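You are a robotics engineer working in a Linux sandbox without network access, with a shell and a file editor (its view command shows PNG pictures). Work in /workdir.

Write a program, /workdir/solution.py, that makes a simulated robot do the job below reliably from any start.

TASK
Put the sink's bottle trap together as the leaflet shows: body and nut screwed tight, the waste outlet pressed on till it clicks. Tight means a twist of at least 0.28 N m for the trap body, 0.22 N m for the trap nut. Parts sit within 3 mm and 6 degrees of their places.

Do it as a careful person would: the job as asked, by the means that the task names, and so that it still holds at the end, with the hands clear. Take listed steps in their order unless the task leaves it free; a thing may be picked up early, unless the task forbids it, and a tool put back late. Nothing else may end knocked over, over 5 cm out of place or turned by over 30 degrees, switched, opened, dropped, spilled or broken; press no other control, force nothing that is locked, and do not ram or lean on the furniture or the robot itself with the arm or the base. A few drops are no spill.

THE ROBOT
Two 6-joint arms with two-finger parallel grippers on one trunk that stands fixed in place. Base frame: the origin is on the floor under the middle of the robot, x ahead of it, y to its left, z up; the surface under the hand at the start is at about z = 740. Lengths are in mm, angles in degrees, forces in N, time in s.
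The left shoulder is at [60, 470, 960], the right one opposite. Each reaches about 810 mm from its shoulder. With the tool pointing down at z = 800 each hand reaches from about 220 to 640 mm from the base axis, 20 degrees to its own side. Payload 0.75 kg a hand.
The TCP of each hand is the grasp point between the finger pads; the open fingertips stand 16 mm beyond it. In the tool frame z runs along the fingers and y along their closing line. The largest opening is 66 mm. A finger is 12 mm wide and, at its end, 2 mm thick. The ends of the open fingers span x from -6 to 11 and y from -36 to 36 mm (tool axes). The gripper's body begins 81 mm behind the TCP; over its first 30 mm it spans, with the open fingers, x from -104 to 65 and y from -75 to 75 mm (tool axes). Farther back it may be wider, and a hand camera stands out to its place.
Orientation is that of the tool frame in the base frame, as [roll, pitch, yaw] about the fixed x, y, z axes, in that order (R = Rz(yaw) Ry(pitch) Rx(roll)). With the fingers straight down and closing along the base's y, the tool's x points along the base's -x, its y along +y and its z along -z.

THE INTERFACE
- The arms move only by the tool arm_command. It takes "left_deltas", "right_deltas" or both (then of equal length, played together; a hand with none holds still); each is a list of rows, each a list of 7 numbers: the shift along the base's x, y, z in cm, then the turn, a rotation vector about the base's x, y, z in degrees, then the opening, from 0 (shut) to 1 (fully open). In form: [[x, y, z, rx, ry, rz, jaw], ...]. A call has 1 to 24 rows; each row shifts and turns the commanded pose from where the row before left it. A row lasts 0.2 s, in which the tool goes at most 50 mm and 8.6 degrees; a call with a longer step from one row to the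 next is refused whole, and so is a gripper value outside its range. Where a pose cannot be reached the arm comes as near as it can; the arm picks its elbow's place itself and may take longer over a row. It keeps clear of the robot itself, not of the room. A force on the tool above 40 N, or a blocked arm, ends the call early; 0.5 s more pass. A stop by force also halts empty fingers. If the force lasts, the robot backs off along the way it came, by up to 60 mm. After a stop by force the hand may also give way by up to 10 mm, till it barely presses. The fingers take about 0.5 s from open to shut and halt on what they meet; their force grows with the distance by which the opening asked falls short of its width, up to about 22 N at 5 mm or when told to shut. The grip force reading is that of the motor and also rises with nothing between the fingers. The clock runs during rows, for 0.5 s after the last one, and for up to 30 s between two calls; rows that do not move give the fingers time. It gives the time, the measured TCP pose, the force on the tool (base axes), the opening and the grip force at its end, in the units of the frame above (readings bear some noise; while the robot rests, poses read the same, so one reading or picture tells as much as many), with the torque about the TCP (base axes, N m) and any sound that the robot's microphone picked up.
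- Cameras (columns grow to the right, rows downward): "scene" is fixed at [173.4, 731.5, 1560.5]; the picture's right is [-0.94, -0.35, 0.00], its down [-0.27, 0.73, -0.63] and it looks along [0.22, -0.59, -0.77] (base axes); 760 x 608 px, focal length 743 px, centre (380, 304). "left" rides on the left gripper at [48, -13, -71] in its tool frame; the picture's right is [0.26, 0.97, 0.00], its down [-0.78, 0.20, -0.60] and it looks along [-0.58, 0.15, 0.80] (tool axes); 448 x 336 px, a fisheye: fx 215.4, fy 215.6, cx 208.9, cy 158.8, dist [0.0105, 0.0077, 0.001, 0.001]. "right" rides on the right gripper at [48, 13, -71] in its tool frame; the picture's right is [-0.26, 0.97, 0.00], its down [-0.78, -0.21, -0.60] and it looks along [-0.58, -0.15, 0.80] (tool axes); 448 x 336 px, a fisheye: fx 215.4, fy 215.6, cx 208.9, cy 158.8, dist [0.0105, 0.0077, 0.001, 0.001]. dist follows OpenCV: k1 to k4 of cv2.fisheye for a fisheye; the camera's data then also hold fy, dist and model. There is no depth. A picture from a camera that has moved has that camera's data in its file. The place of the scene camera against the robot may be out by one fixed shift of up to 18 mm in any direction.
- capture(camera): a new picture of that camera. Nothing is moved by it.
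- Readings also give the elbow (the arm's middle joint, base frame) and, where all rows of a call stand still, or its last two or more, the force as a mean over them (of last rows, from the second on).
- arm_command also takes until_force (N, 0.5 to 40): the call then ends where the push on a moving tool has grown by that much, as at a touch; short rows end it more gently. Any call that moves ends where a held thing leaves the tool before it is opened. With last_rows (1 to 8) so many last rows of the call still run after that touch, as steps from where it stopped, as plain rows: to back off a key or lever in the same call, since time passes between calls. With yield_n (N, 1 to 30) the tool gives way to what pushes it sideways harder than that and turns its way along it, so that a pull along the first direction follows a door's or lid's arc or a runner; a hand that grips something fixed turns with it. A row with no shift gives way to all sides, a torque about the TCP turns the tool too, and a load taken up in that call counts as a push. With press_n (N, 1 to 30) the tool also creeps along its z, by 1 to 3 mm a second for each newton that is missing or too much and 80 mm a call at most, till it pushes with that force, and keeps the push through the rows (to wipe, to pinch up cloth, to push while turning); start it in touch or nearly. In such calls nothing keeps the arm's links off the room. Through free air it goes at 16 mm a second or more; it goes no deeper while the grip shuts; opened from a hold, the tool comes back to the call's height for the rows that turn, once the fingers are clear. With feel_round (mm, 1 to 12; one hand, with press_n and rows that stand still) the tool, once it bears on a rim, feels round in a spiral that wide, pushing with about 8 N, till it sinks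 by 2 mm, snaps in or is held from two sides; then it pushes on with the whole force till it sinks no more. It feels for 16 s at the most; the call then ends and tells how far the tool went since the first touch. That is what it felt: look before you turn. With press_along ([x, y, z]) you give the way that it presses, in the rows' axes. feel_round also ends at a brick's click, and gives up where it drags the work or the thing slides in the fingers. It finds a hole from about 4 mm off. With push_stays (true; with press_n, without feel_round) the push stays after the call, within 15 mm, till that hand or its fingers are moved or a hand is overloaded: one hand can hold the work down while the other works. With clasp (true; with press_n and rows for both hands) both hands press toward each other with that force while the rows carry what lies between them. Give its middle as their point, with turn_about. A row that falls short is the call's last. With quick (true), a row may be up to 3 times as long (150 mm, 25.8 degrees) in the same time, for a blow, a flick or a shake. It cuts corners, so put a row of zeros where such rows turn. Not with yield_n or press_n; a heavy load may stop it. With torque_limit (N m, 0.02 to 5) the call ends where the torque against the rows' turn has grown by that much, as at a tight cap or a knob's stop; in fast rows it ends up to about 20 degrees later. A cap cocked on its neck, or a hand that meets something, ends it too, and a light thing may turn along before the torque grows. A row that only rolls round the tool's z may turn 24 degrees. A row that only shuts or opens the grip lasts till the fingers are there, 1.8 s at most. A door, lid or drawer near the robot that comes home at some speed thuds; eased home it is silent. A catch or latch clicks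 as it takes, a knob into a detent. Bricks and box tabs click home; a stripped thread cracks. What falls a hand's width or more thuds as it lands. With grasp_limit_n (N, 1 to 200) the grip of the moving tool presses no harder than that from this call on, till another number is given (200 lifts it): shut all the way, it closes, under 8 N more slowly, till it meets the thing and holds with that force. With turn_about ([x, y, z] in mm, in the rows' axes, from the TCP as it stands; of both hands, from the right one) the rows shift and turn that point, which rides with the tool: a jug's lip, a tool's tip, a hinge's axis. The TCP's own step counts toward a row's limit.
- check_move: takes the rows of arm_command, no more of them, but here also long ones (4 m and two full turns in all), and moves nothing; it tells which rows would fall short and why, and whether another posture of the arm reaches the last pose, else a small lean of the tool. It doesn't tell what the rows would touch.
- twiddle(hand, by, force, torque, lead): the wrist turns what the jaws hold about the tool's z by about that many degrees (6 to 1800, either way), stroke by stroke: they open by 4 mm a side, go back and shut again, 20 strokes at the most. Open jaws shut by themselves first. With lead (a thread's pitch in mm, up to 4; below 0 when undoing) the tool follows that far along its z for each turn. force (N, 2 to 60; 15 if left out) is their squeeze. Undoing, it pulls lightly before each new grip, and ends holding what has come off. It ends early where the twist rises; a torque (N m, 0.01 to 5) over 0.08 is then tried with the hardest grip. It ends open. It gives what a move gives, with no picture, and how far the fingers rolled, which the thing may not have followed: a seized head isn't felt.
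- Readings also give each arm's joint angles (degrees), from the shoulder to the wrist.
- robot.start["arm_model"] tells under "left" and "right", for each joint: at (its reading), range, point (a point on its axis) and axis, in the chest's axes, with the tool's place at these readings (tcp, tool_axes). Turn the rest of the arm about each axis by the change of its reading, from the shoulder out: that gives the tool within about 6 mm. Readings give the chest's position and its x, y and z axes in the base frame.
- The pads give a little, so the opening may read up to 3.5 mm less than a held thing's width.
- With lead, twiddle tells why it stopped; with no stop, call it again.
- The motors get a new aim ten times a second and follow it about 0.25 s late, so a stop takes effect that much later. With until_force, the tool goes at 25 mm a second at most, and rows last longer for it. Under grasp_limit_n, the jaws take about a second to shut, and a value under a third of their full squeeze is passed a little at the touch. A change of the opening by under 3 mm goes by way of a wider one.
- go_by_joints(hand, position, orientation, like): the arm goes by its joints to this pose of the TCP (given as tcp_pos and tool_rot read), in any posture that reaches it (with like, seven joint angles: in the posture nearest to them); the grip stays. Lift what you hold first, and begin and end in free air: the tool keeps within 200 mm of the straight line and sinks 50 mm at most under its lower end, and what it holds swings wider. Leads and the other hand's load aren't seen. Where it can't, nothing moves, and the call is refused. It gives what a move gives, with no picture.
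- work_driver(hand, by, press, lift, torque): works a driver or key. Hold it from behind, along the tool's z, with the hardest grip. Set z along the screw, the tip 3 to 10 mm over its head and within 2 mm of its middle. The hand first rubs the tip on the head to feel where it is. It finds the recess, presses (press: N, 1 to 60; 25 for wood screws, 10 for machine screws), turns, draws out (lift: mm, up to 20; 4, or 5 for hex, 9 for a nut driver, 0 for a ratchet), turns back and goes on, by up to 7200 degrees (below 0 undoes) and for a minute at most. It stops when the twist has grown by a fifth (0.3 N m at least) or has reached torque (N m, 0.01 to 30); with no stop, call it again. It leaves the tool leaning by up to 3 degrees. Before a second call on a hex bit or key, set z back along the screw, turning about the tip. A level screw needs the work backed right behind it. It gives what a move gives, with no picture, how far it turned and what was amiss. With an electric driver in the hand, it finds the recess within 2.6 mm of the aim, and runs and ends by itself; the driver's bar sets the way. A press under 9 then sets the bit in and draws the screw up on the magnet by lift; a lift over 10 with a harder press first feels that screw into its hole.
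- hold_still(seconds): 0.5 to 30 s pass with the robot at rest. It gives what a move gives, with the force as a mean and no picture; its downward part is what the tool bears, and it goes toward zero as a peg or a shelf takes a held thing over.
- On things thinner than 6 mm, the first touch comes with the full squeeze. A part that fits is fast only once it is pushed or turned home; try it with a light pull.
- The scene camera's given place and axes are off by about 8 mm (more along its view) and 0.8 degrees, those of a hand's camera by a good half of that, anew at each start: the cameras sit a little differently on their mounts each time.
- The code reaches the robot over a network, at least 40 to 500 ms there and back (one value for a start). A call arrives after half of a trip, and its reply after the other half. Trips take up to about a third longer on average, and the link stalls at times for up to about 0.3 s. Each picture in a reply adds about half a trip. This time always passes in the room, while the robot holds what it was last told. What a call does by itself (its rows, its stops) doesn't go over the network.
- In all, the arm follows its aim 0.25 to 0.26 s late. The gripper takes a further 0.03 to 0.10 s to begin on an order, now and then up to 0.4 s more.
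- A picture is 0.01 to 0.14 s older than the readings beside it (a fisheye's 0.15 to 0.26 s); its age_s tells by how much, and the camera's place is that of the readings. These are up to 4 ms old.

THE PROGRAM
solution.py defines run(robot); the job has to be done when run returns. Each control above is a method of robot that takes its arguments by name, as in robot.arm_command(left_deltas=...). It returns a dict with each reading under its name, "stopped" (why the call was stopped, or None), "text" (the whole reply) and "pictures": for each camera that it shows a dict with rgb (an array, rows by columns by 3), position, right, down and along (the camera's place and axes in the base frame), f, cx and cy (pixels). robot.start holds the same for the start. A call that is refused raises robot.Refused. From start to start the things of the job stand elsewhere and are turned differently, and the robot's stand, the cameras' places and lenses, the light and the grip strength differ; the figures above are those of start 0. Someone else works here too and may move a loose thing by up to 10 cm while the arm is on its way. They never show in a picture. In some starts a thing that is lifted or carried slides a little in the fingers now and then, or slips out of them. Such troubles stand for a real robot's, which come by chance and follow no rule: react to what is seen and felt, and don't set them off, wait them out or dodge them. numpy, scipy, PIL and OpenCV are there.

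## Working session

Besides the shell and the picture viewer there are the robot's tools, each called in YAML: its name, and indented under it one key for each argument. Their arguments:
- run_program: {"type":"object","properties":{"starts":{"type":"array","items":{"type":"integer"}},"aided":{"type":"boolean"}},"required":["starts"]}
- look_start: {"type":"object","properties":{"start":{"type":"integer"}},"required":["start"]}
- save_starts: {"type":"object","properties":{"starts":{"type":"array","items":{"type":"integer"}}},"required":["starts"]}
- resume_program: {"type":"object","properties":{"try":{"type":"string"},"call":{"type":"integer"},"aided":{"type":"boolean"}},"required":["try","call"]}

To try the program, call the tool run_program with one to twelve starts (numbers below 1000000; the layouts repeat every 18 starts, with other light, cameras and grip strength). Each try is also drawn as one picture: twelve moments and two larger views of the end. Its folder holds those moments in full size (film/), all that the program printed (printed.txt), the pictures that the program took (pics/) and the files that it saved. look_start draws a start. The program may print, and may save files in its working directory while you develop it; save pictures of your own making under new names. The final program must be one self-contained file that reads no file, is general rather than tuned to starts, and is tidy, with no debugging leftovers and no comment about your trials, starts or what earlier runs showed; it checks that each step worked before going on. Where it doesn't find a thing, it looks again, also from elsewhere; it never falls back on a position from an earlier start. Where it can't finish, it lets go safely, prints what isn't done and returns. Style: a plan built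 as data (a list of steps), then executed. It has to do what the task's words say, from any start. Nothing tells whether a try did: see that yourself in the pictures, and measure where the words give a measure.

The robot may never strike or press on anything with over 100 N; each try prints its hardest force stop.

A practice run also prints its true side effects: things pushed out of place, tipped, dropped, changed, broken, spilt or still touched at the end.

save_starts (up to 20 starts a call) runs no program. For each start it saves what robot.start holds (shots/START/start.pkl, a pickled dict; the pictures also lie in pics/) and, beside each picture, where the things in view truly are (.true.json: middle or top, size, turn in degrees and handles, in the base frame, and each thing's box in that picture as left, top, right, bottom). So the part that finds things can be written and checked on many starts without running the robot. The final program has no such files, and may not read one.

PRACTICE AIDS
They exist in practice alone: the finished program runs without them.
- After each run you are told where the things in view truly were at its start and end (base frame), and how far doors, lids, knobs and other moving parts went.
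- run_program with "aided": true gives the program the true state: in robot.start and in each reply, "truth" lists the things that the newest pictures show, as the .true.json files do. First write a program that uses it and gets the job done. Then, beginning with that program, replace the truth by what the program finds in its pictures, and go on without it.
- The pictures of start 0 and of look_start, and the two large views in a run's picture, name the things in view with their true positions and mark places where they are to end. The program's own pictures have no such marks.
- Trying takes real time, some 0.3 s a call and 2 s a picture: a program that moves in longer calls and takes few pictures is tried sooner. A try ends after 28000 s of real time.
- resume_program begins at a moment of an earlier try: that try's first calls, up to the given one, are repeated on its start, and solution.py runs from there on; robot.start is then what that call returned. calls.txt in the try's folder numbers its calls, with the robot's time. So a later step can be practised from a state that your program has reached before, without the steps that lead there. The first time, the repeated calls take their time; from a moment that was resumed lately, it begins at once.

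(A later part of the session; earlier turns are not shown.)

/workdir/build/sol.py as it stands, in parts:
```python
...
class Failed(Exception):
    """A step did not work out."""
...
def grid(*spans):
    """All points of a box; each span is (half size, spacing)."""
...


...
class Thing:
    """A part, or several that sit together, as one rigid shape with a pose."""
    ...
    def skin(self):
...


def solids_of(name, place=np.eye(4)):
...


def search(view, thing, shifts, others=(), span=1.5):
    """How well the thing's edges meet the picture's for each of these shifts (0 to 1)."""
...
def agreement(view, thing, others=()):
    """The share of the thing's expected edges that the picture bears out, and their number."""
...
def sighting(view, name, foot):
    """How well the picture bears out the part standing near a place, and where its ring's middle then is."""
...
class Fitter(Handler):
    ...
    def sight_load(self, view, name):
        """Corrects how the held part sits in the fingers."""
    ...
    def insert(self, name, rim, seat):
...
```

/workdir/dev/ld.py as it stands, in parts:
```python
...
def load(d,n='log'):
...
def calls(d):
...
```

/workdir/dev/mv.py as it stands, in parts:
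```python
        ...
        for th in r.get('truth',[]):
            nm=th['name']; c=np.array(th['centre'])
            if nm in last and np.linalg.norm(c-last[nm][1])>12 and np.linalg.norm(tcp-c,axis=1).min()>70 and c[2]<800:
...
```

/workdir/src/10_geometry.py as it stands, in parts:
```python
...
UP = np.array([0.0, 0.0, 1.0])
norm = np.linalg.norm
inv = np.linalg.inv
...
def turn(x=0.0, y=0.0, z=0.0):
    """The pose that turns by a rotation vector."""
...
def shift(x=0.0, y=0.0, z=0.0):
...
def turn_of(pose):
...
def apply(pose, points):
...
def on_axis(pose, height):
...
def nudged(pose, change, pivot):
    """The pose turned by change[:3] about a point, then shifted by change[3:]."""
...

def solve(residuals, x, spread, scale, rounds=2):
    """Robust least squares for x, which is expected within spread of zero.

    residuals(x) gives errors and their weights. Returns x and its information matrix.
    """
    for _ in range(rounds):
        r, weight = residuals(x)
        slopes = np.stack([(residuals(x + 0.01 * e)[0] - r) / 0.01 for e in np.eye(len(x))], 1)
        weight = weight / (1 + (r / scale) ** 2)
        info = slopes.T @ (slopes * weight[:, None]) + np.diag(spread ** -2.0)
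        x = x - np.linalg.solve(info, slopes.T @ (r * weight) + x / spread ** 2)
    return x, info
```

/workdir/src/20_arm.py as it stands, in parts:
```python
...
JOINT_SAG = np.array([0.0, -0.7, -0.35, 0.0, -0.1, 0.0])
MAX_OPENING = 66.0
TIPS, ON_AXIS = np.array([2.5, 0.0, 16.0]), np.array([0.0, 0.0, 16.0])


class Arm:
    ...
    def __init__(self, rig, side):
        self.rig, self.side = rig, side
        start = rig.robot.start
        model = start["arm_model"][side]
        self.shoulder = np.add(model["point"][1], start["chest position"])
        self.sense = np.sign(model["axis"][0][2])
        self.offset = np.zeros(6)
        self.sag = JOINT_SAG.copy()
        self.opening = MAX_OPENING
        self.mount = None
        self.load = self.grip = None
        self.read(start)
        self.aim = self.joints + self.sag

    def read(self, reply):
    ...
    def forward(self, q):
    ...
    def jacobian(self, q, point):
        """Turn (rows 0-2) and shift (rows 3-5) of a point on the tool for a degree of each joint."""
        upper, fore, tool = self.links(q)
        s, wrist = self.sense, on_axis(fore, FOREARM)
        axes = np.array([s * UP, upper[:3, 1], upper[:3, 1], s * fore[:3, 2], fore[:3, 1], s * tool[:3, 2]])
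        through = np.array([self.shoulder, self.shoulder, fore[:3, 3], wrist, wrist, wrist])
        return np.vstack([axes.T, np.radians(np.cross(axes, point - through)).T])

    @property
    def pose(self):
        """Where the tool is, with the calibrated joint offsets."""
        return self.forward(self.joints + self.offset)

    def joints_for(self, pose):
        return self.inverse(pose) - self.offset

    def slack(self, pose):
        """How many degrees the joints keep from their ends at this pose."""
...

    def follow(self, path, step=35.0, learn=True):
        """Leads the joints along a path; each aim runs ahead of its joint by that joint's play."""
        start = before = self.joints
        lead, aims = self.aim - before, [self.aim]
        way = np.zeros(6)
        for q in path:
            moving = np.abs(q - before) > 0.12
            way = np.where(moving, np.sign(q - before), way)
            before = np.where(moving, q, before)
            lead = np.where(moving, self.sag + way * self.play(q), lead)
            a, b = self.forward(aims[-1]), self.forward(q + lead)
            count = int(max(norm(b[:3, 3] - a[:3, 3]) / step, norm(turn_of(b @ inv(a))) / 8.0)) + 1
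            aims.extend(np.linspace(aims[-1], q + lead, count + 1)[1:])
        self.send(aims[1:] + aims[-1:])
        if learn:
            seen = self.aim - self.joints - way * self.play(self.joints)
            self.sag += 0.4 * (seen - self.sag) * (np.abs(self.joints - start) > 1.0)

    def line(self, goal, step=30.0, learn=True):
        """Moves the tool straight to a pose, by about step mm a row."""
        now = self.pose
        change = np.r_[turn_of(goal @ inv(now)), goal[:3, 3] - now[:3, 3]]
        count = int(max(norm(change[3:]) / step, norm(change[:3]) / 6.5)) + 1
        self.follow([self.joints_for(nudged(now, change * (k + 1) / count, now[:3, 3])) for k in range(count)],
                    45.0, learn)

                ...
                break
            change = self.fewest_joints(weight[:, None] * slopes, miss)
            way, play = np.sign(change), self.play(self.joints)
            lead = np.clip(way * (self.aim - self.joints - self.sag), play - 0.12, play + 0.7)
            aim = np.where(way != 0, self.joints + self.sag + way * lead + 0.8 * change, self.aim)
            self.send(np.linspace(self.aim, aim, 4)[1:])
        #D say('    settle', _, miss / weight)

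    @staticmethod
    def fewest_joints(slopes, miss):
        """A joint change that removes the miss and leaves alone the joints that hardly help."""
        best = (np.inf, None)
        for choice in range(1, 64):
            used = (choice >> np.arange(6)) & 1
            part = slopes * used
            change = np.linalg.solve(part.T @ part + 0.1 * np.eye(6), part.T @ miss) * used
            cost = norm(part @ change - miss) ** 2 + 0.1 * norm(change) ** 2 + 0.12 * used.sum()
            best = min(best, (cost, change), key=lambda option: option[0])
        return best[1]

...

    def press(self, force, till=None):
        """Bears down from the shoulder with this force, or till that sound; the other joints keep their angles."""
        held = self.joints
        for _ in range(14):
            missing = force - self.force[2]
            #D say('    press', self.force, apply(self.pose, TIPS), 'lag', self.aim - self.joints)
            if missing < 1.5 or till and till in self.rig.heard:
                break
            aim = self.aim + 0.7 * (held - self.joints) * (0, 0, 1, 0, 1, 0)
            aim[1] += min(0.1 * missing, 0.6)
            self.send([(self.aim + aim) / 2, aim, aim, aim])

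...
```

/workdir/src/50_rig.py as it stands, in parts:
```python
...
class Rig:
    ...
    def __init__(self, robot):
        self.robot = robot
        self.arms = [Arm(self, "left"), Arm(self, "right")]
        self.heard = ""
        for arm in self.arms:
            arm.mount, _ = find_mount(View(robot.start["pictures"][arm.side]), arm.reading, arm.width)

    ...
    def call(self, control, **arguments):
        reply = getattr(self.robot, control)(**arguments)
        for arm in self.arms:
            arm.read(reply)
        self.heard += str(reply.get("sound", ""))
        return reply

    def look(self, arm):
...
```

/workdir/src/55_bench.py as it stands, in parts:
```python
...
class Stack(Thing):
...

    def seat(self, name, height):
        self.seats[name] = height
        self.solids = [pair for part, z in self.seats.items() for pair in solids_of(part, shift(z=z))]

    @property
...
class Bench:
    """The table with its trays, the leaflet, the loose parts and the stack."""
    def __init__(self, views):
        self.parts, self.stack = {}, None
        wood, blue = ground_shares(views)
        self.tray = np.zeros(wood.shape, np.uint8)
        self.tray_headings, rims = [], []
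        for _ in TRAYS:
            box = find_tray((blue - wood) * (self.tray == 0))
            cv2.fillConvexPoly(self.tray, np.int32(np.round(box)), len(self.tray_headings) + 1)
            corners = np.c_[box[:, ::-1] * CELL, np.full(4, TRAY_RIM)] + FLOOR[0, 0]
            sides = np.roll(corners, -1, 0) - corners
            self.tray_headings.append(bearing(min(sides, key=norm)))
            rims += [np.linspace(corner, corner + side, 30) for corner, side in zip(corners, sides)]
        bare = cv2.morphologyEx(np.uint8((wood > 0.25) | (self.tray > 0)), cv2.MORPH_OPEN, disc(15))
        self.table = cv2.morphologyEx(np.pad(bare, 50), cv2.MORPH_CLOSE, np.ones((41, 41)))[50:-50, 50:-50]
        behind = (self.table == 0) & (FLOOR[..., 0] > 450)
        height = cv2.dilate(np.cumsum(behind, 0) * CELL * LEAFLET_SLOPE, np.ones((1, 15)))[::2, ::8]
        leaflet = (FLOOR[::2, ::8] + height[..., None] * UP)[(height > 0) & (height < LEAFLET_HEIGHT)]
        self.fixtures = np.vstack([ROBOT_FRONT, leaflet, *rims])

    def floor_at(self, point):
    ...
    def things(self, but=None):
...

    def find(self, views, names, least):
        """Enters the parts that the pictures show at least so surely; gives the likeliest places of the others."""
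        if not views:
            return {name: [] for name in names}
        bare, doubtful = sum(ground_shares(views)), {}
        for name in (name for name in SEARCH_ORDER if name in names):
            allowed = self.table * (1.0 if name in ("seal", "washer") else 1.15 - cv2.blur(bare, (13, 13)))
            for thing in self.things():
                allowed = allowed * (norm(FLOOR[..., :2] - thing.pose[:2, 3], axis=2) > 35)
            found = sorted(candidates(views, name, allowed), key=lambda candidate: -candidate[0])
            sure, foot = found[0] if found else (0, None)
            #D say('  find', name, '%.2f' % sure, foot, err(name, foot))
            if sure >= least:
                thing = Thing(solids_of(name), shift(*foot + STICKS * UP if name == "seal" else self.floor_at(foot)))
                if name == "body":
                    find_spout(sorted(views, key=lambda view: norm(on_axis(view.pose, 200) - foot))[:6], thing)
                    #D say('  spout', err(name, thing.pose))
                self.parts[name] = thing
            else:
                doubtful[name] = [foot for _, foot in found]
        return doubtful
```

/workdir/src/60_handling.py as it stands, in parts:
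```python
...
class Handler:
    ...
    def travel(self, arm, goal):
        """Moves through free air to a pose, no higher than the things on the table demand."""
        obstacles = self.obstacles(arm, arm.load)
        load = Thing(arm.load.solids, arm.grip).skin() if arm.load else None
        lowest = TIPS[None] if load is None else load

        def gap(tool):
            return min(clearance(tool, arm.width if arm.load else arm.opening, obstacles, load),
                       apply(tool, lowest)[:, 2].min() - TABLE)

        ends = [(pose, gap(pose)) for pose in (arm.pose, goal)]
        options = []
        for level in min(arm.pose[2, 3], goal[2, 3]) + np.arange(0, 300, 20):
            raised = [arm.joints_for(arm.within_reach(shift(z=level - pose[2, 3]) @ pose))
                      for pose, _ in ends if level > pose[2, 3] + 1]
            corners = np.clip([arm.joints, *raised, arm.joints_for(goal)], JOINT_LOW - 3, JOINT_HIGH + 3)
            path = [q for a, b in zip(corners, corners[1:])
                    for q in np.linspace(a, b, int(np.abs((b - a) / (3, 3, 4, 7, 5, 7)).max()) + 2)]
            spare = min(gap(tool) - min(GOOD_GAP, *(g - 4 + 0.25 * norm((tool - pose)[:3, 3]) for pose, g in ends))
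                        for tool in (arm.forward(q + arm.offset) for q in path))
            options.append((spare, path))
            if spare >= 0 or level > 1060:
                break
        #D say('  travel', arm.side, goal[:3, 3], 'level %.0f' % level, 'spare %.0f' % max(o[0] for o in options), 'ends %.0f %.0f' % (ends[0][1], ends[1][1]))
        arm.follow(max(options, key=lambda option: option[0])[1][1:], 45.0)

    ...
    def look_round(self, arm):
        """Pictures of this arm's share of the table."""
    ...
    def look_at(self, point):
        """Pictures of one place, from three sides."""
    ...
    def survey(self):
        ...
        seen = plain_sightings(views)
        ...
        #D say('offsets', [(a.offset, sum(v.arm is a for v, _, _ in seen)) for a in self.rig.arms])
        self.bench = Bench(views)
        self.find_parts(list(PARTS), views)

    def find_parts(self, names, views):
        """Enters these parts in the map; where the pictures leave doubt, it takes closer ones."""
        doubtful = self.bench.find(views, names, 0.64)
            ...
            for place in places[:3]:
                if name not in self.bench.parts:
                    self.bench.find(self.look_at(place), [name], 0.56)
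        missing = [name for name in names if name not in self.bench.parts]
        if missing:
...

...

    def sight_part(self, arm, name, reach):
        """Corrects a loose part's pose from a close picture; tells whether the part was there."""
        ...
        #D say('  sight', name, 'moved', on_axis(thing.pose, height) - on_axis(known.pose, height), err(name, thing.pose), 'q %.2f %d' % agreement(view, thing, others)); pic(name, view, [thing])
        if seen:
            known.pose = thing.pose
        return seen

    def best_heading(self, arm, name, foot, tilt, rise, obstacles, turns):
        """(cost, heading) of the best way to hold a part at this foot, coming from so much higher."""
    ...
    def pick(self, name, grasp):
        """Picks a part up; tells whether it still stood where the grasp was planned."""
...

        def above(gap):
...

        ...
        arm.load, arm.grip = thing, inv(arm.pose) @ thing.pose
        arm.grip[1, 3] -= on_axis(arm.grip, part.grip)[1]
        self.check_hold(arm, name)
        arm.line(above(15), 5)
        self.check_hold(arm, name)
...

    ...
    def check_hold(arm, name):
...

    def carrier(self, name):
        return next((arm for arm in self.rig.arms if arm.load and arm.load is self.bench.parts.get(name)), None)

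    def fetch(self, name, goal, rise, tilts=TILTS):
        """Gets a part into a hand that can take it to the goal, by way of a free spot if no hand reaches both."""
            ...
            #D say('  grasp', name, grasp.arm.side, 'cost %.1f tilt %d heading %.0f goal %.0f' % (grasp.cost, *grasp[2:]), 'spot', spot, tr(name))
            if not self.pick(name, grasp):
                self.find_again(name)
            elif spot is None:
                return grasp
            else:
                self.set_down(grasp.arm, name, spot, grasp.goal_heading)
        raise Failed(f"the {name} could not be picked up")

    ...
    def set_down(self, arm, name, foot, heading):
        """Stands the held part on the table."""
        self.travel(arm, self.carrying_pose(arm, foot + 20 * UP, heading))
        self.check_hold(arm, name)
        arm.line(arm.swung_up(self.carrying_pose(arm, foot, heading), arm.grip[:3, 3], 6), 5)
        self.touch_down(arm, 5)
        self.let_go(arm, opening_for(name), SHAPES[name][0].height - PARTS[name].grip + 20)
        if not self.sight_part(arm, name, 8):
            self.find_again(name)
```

```bash
cd /workdir && sed -i "s/            nm=th\['name'\]; c=np.array(th\['centre'\])/            nm=th['name']; c=np.array(th['centre'])\n            if 'tray' in nm: continue/" dev/mv.py && python3 dev/mv.py 019_start5 019_start7 019_start0 | head -12 | cut -c1-200
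```

```text
019_start5 trap body calls 65 66 t 141.2 148.2 [369. 306. 786.] [443. 355. 786.] tcp [353. 396. 802.] [ 296. -381. 1002.] tilt 0
019_start7 folded teal t-shirt calls 90 90 t 160.0 160.0 [383. 921. 770.] [389. 926. 750.] tcp [371. 512. 868.] [ 297. -383. 1003.] tilt 0
019_start7 folded teal t-shirt calls 90 91 t 160.0 160.0 [389. 926. 750.] [383. 921. 770.] tcp [371. 512. 868.] [ 297. -383. 1003.] tilt 0
019_start7 folded teal t-shirt calls 91 91 t 160.0 160.0 [383. 921. 770.] [389. 926. 750.] tcp [371. 512. 868.] [ 297. -383. 1003.] tilt 0
019_start7 folded teal t-shirt calls 91 92 t 160.0 161.5 [389. 926. 750.] [383. 921. 770.] tcp [370. 509. 850.] [ 297. -383. 1003.] tilt 0
019_start7 folded teal t-shirt calls 92 92 t 161.5 161.5 [383. 921. 770.] [389. 926. 750.] tcp [370. 509. 850.] [ 297. -383. 1003.] tilt 0
019_start7 folded teal t-shirt calls 92 93 t 161.5 162.7 [389. 926. 750.] [383. 921. 770.] tcp [368. 508. 848.] [ 297. -383. 1003.] tilt 0
019_start7 folded teal t-shirt calls 93 93 t 162.7 162.7 [383. 921. 770.] [389. 926. 750.] tcp [368. 508. 848.] [ 297. -383. 1003.] tilt 0
019_start7 folded teal t-shirt calls 93 94 t 162.7 162.7 [389. 926. 750.] [383. 921. 770.] tcp [368. 508. 848.] [ 297. -383. 1003.] tilt 0
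019_start7 folded teal t-shirt calls 94 94 t 162.7 162.7 [383. 921. 770.] [389. 926. 750.] tcp [368. 508. 848.] [ 297. -383. 1003.] tilt 0
019_start7 folded teal t-shirt calls 94 95 t 162.7 164.5 [389. 926. 750.] [383. 921. 770.] tcp [370. 509. 832.] [ 297. -383. 1003.] tilt 0
019_start7 folded teal t-shirt calls 95 95 t 164.5 164.5 [383. 921. 770.] [389. 926. 750.] tcp [370. 509. 832.] [ 297. -383. 1003.] tilt 0
```

```bash
cd /workdir && sed -i "s/if 'tray' in nm: continue/if nm.split()[-1] not in 'cup seal body pipe washer nut outlet sieve'.split(): continue/" dev/mv.py && python3 dev/mv.py 019_start5 019_start7 019_start0 | head -8 | cut -c1-200; python3 - <<'EOF' | head -30
import sys; sys.path.insert(0,'/workdir/dev')
from ld import *
np.set_printoptions(suppress=True,precision=1,linewidth=200)
M=load('/workdir/runs/019_start5','moves')
C=calls('/workdir/runs/019_start5')
print(C[290][2]['right_joint angles'],C[291][2]['right_joint angles'],len(C[291][1]['right_deltas']))
print(np.array(C[291][1]['right_deltas'])[3:10])
for m in M:
    if m['call'] in (265,266): print(m['call'],m['aims'][-16:])
EOF
```

```text
019_start5 trap body calls 65 66 t 141.2 148.2 [369. 306. 786.] [443. 355. 786.] tcp [353. 396. 802.] [ 296. -381. 1002.] tilt 0
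019_start7 trap cup calls 244 245 t 400.4 403.2 [339.  -2. 827.] [344.  -2. 783.] tcp [ 297.  378. 1002.] [346.   3. 867.] tilt 3
019_start7 waste sieve calls 260 261 t 423.3 425.7 [405. 115. 758.] [467. 139. 758.] tcp [457. 193. 827.] [ 301. -372. 1006.] tilt 0
019_start7 trap cup calls 504 505 t 798.9 801.5 [344.  -7. 822.] [341.  -9. 780.] tcp [ 298.  378. 1000.] [339.  -7. 898.] tilt 2
019_start0 trap cup calls 226 227 t 446.9 451.3 [406. 110. 856.] [405. 111. 779.] tcp [406. 118. 869.] [ 300. -378. 1003.] tilt 0
[58.1, 28.2, 0.0, 111.4, -1.4, -34.3, 2.9] [47.2, 18.2, 0.0, 111.7, -8.1, -1.1, 15.6] 24
[[ 0.9 -1.5 -0.2 -2.4  2.7 -2.   1. ]
 [ 0.7 -1.6 -0.1 -2.3  2.8 -2.1  1. ]
 [ 0.6 -1.7 -0.1 -2.2  2.9 -2.1  1. ]
 [ 0.5 -1.7 -0.1 -2.2  2.9 -2.1  1. ]
 [ 0.3 -1.8 -0.  -2.1  3.  -2.1  1. ]
 [ 0.2 -1.8  0.  -2.   3.  -2.1  1. ]
 [ 0.1 -1.8  0.1 -2.   3.1 -2.1  1. ]]
266 [[ 38.9   9.  111.1   0.7  26.8  10.2]
 [ 40.6  10.5 111.    0.5  21.9   9.6]
 [ 42.2  12.  110.9   0.3  17.1   8.9]
 [ 43.8  13.4 110.8   0.2  12.2   8.3]
 [ 45.4  14.9 110.7  -0.    7.3   7.7]
 [ 47.   16.4 110.6  -0.2   2.5   7. ]
 [ 48.7  17.8 110.5  -0.4  -2.4   6.4]
 [ 50.3  19.3 110.4  -0.6  -7.2   5.7]
 [ 51.9  20.7 110.3  -0.8 -12.1   5.1]
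 [ 53.5  22.2 110.2  -0.9 -16.9   4.5]
 [ 55.2  23.7 110.1  -1.1 -21.8   3.8]
 [ 56.8  25.1 109.9  -1.3 -26.7   3.2]
 [ 58.4  26.6 109.8  -1.5 -31.5   2.5]
 [ 58.4  26.6 109.8  -1.5 -31.5   2.5]
 [ 58.4  29.4 110.   -1.5 -34.5   2.5]
 [ 58.4  29.4 110.   -1.5 -34.5   2.5]]
```

```bash
cd /workdir && cp -r src src_019 && python3 - <<'EOF'
import re
def sub(f,a,b,n=1):
    t=open(f).read(); assert t.count(a)>=1,(f,a); open(f,'w').write(t.replace(a,b) if n==0 else t.replace(a,b,n))
f='src/20_arm.py'
sub(f,'''MAX_OPENING = 66.0
TIPS, ON_AXIS = np.array([2.5, 0.0, 16.0]), np.array([0.0, 0.0, 16.0])
''','''LEAST_WRIST_BEND = 3.8
MAX_OPENING = 66.0
TIPS, ON_AXIS = np.array([2.5, 0.0, 16.0]), np.array([0.6, 0.0, 16.0])


def past_straight_wrist(last, aim):
    """The joint aims that lead from the last to the next without a halt where the wrist is straight."""
    def bent(q, pitch):
        return np.r_[q[:4], pitch, q[5]]

    least = np.copysign(LEAST_WRIST_BEND, aim[4])
    leap = [bent(last, -least), bent(last, least)] if last[4] * least < 0 else []
    return leap + [bent(aim, least) if abs(aim[4]) < LEAST_WRIST_BEND else aim]
''')
sub(f,'''            a, b = self.forward(aims[-1]), self.forward(q + lead)
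            count = int(max(norm(b[:3, 3] - a[:3, 3]) / step, norm(turn_of(b @ inv(a))) / 8.0)) + 1
            aims.extend(np.linspace(aims[-1], q + lead, count + 1)[1:])
''','''            for aim in past_straight_wrist(aims[-1], q + lead):
                a, b = self.forward(aims[-1]), self.forward(aim)
                count = int(max(norm(b[:3, 3] - a[:3, 3]) / 45, norm(turn_of(b @ inv(a))) / 8)) + 1
                aims.extend(np.linspace(aims[-1], aim, count + 1)[1:])
''')
sub(f,'def follow(self, path, step=35.0, learn=True):','def follow(self, path, learn=True):')
sub(f,'''        self.follow([self.joints_for(nudged(now, change * (k + 1) / count, now[:3, 3])) for k in range(count)],
                    45.0, learn)''','''        self.follow([self.joints_for(nudged(now, change * (k + 1) / count, now[:3, 3])) for k in range(count)], learn)''')
sub(f,'self.load = self.grip = None','self.load = self.grip = self.origin = None')
sub(f,'''        held = self.joints
        for _ in range(14):''','''        held, height = self.joints, self.pose[2, 3]
        for _ in range(10):''')
sub(f,'if missing < 1.5 or till and till in self.rig.heard:','if missing < 1.5 or self.pose[2, 3] < height - 7 or till in self.rig.heard:')
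f='src/50_rig.py'
sub(f,'self.heard = ""','self.heard = set()')
sub(f,'self.heard += str(reply.get("sound", ""))','''if any(sound in str(reply.get("heard")) for sound in ("click", "snap")):
            self.heard.add("click")''')
EOF
python3 - <<'EOF'
def sub(f,a,b,n=1):
    t=open(f).read(); assert t.count(a)>=1,(f,a); open(f,'w').write(t.replace(a,b) if n==0 else t.replace(a,b,n))
import os; os.chdir('/workdir')
# simpler: a flag
f='src/50_rig.py'
sub(f,'self.heard = set()','self.clicked = False')
sub(f,'''if any(sound in str(reply.get("heard")) for sound in ("click", "snap")):
            self.heard.add("click")''','''self.clicked |= any(sound in str(reply.get("heard")) for sound in ("click", "snap"))''')
f='src/20_arm.py'
sub(f,'''    def press(self, force, till=None):
        """Bears down from the shoulder with this force, or till that sound; the other joints keep their angles."""''','''    def press(self, force):
        """Bears down from the shoulder with this force; the other joints keep their angles."""''')
sub(f,' or till in self.rig.heard:',':')

f='src/55_bench.py'
sub(f,'''    def seat(self, name, height):
        self.seats[name] = height
        self.solids''','''    def seat(self, name, height):
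        """Enters a part at this height; None takes it out."""
        self.seats = {part: z for part, z in {**self.seats, name: height}.items() if z is not None}
        self.solids''')
sub(f,'''    @property
    def top(self):''','''    def part(self, name):
        return Thing(solids_of(name), self.pose @ shift(z=self.seats[name]))

    @property
    def top(self):''')
sub(f,'self.parts, self.stack = {}, None','self.parts, self.lost, self.stack = {}, {}, None')
sub(f,'''    def find(self, views, names, least):''','''    def skyline(self, but=None):
        """The height that clears the loose parts wherever someone may have put them."""
        return max([TABLE + TRAY_RIM] + [thing.skin()[:, 2].max() for thing in self.parts.values() if thing is not but])

    def lose(self, name, near):
        """Notes that a part's place is no longer known."""
        self.parts.pop(name, None)
        self.lost[name] = self.floor_at(near)

    def find(self, views, names, least):''')
sub(f,'''                self.parts[name] = thing
''','''                self.parts[name] = thing
                self.lost.pop(name, None)
''')

f='src/60_handling.py'
sub(f,'''        ends = [(pose, gap(pose)) for pose in (arm.pose, goal)]
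        options = []
        for level in min(arm.pose[2, 3], goal[2, 3]) + np.arange(0, 300, 20):''','''        ends = [(pose, gap(pose)) for pose in (arm.pose, goal)]
        options, least = [], min(arm.pose[2, 3], goal[2, 3])
        if self.bench and norm((goal - arm.pose)[:2, 3]) > 60:
            least = max(least, self.bench.skyline(arm.load) + 15 + goal[2, 3] - apply(goal, lowest)[:, 2].min())
        for level in least + np.arange(0, 300, 20):''')
sub(f,'[1][1:], 45.0)','[1][1:])')
sub(f,'''        self.bench = Bench(views)
        self.find_parts(list(PARTS), views)
''','''        self.bench = Bench(views)
        if not self.find_parts(list(PARTS), views):
            raise Failed(f"no {' and no '.join(name for name in PARTS if name not in self.bench.parts)} can be seen")
''')
t=open(f).read()
a=t.index('        missing = [name for name in names'); b=t.index('    def sight_part(')
t=t[:a]+'''        return all(name in self.bench.parts for name in names)

    def find_again(self, name):
        """Looks for a lost part, first round its last place, then all over the table."""
        if not (self.find_parts([name], self.look_at(self.bench.lost[name]))
                or self.find_parts([name], [view for arm in self.rig.arms for view in self.look_round(arm)])):
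            raise Failed(f"the {name} can't be seen standing on the table")

    def check_places(self, views, point, radius):
        """Makes sure that the loose parts round a point still stand where they were seen."""
        for name, thing in list(self.bench.parts.items()):
            foot = np.r_[thing.pose[:2, 3], TABLE]
            #D if norm(foot - point) < radius: say('  place', name, np.round([100 * sighting(view, name, foot)[0] for view in views]), err(name, foot))
            if norm(foot - point) < radius and all(sighting(view, name, foot)[0] < 0.55 for view in views):
                self.bench.lose(name, foot)
                self.find_again(name)

'''+t[b:]
open(f,'w').write(t)
sub(f,'''"""Enters these parts in the map; where the pictures leave doubt, it takes closer ones."""''','''"""Enters these parts in the map, with closer pictures where there is doubt; tells whether all were found."""''')
sub(f,'''        if seen:
            known.pose = thing.pose
        return seen''','''        if seen:
            known.pose = thing.pose
        else:
            self.bench.lose(name, known.pose[:3, 3])
        return seen''')
sub(f,'''        arm.grip[1, 3] -= on_axis(arm.grip, part.grip)[1]
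''','''        arm.grip[1, 3] -= on_axis(arm.grip, part.grip)[1]
        arm.origin = thing.pose[:3, 3].copy(), grasp.heading
''')
sub(f,'''    def carrier(self, name):
        return next((arm for arm in self.rig.arms if arm.load and arm.load is self.bench.parts.get(name)), None)

''','')
sub(f,'''            if name not in self.bench.parts:
                self.find_again(name)
            foot''','''            if name in self.bench.lost:
                self.find_again(name)
            foot''')
sub(f,'''            if not self.pick(name, grasp):
                self.find_again(name)
            elif spot is None:
                return grasp
            else:
                self.set_down''','''            if self.pick(name, grasp):
                if spot is None:
                    return grasp
                self.set_down''')
sub(f,'''    @staticmethod
    def carrying_pose(''','''    def sight_load(self, view):
        """Corrects how the held part sits in the fingers, in which it may have slid or tipped."""
        arm = view.arm
        thing, tips, others = arm.load, arm.pose @ shift(*TIPS), self.bench.things(arm.load)
        found = []
        for angles, slide in (((0,), 8), (range(-40, 41, 5), 20)):
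            shifts = grid((6, 0.5), (1, 0.5), (slide, 1)) @ tips[:3, :3].T
            options = []
            for angle in angles:
                thing.pose = tips @ turn(y=angle) @ shift(*-TIPS) @ arm.grip
                score = search(view, thing, shifts, others) - 0.004 * norm(shifts, axis=1)
                options.append((score.max(), shift(*shifts[score.argmax()]) @ thing.pose))
            thing.pose = best_of(options)
            fit([view], [thing], [(thing, tips, [1, 3, 3, 1.5, 0.6, 1.5])], others)
            found.append((agreement(view, thing, others)[0] - 0.1 * len(found), thing.pose))
            if found[0][0] > 0.75:
                break
        thing.pose = best_of(found)
        #D d = inv(arm.pose) @ thing.pose @ inv(arm.grip); say('  load', 'change', turn_of(d), apply(d, TIPS) - TIPS, 'q %.2f %d' % agreement(view, thing, others), 'w', arm.width)
        arm.grip = inv(arm.pose) @ thing.pose
        view.around = [Thing(thing.solids, thing.pose)]

    @staticmethod
    def carrying_pose(''')
sub(f,'''        self.travel(arm, self.carrying_pose(arm, foot + 20 * UP, heading))
        self.check_hold(arm, name)
''','''        self.travel(arm, self.carrying_pose(arm, foot + 25 * UP, heading))
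        self.check_hold(arm, name)
        self.sight_load(self.rig.look(arm))
''')
sub(f,'''        if not self.sight_part(arm, name, 8):
            self.find_again(name)
''','''        self.sight_part(arm, name, 8)
''')
sub(f,'arm.follow(max(options, key=lambda option: option[0])[1][1:])','arm.follow(best_of(options)[1:])')
f='src/10_geometry.py'
sub(f,'''def solve(''','''def best_of(options):
    """The choice with the highest score among (score, choice) pairs."""
    return max(options, key=lambda option: option[0])[1]


def solve(''')
f='src/20_arm.py'
sub(f,'''        best = (np.inf, None)
''','''        options = []
''')
sub(f,'''            cost = norm(part @ change - miss) ** 2 + 0.1 * norm(change) ** 2 + 0.12 * used.sum()
            best = min(best, (cost, change), key=lambda option: option[0])
        return best[1]''','''            options.append((-norm(part @ change - miss) ** 2 - 0.1 * norm(change) ** 2 - 0.12 * used.sum(), change))
        return best_of(options)''')
EOF
python3 - <<'EOF' | head
import sys; sys.path.insert(0,'/workdir/dev')
from ld import *
for s in (0,5,7):
    C=calls(f'/workdir/runs/019_start{s}')
    print(s,[max(r.get(h+'_gripper_force',0) for _,_,r in C.values()) for h in('left','right')], {r['heard'] for _,_,r in C.values() if 'heard' in r})
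EOF
```

```text
0 [22.7, 22.5] set()
5 [24.7, 24.5] set()
7 [33.9, 33.6] {'snap'}
```

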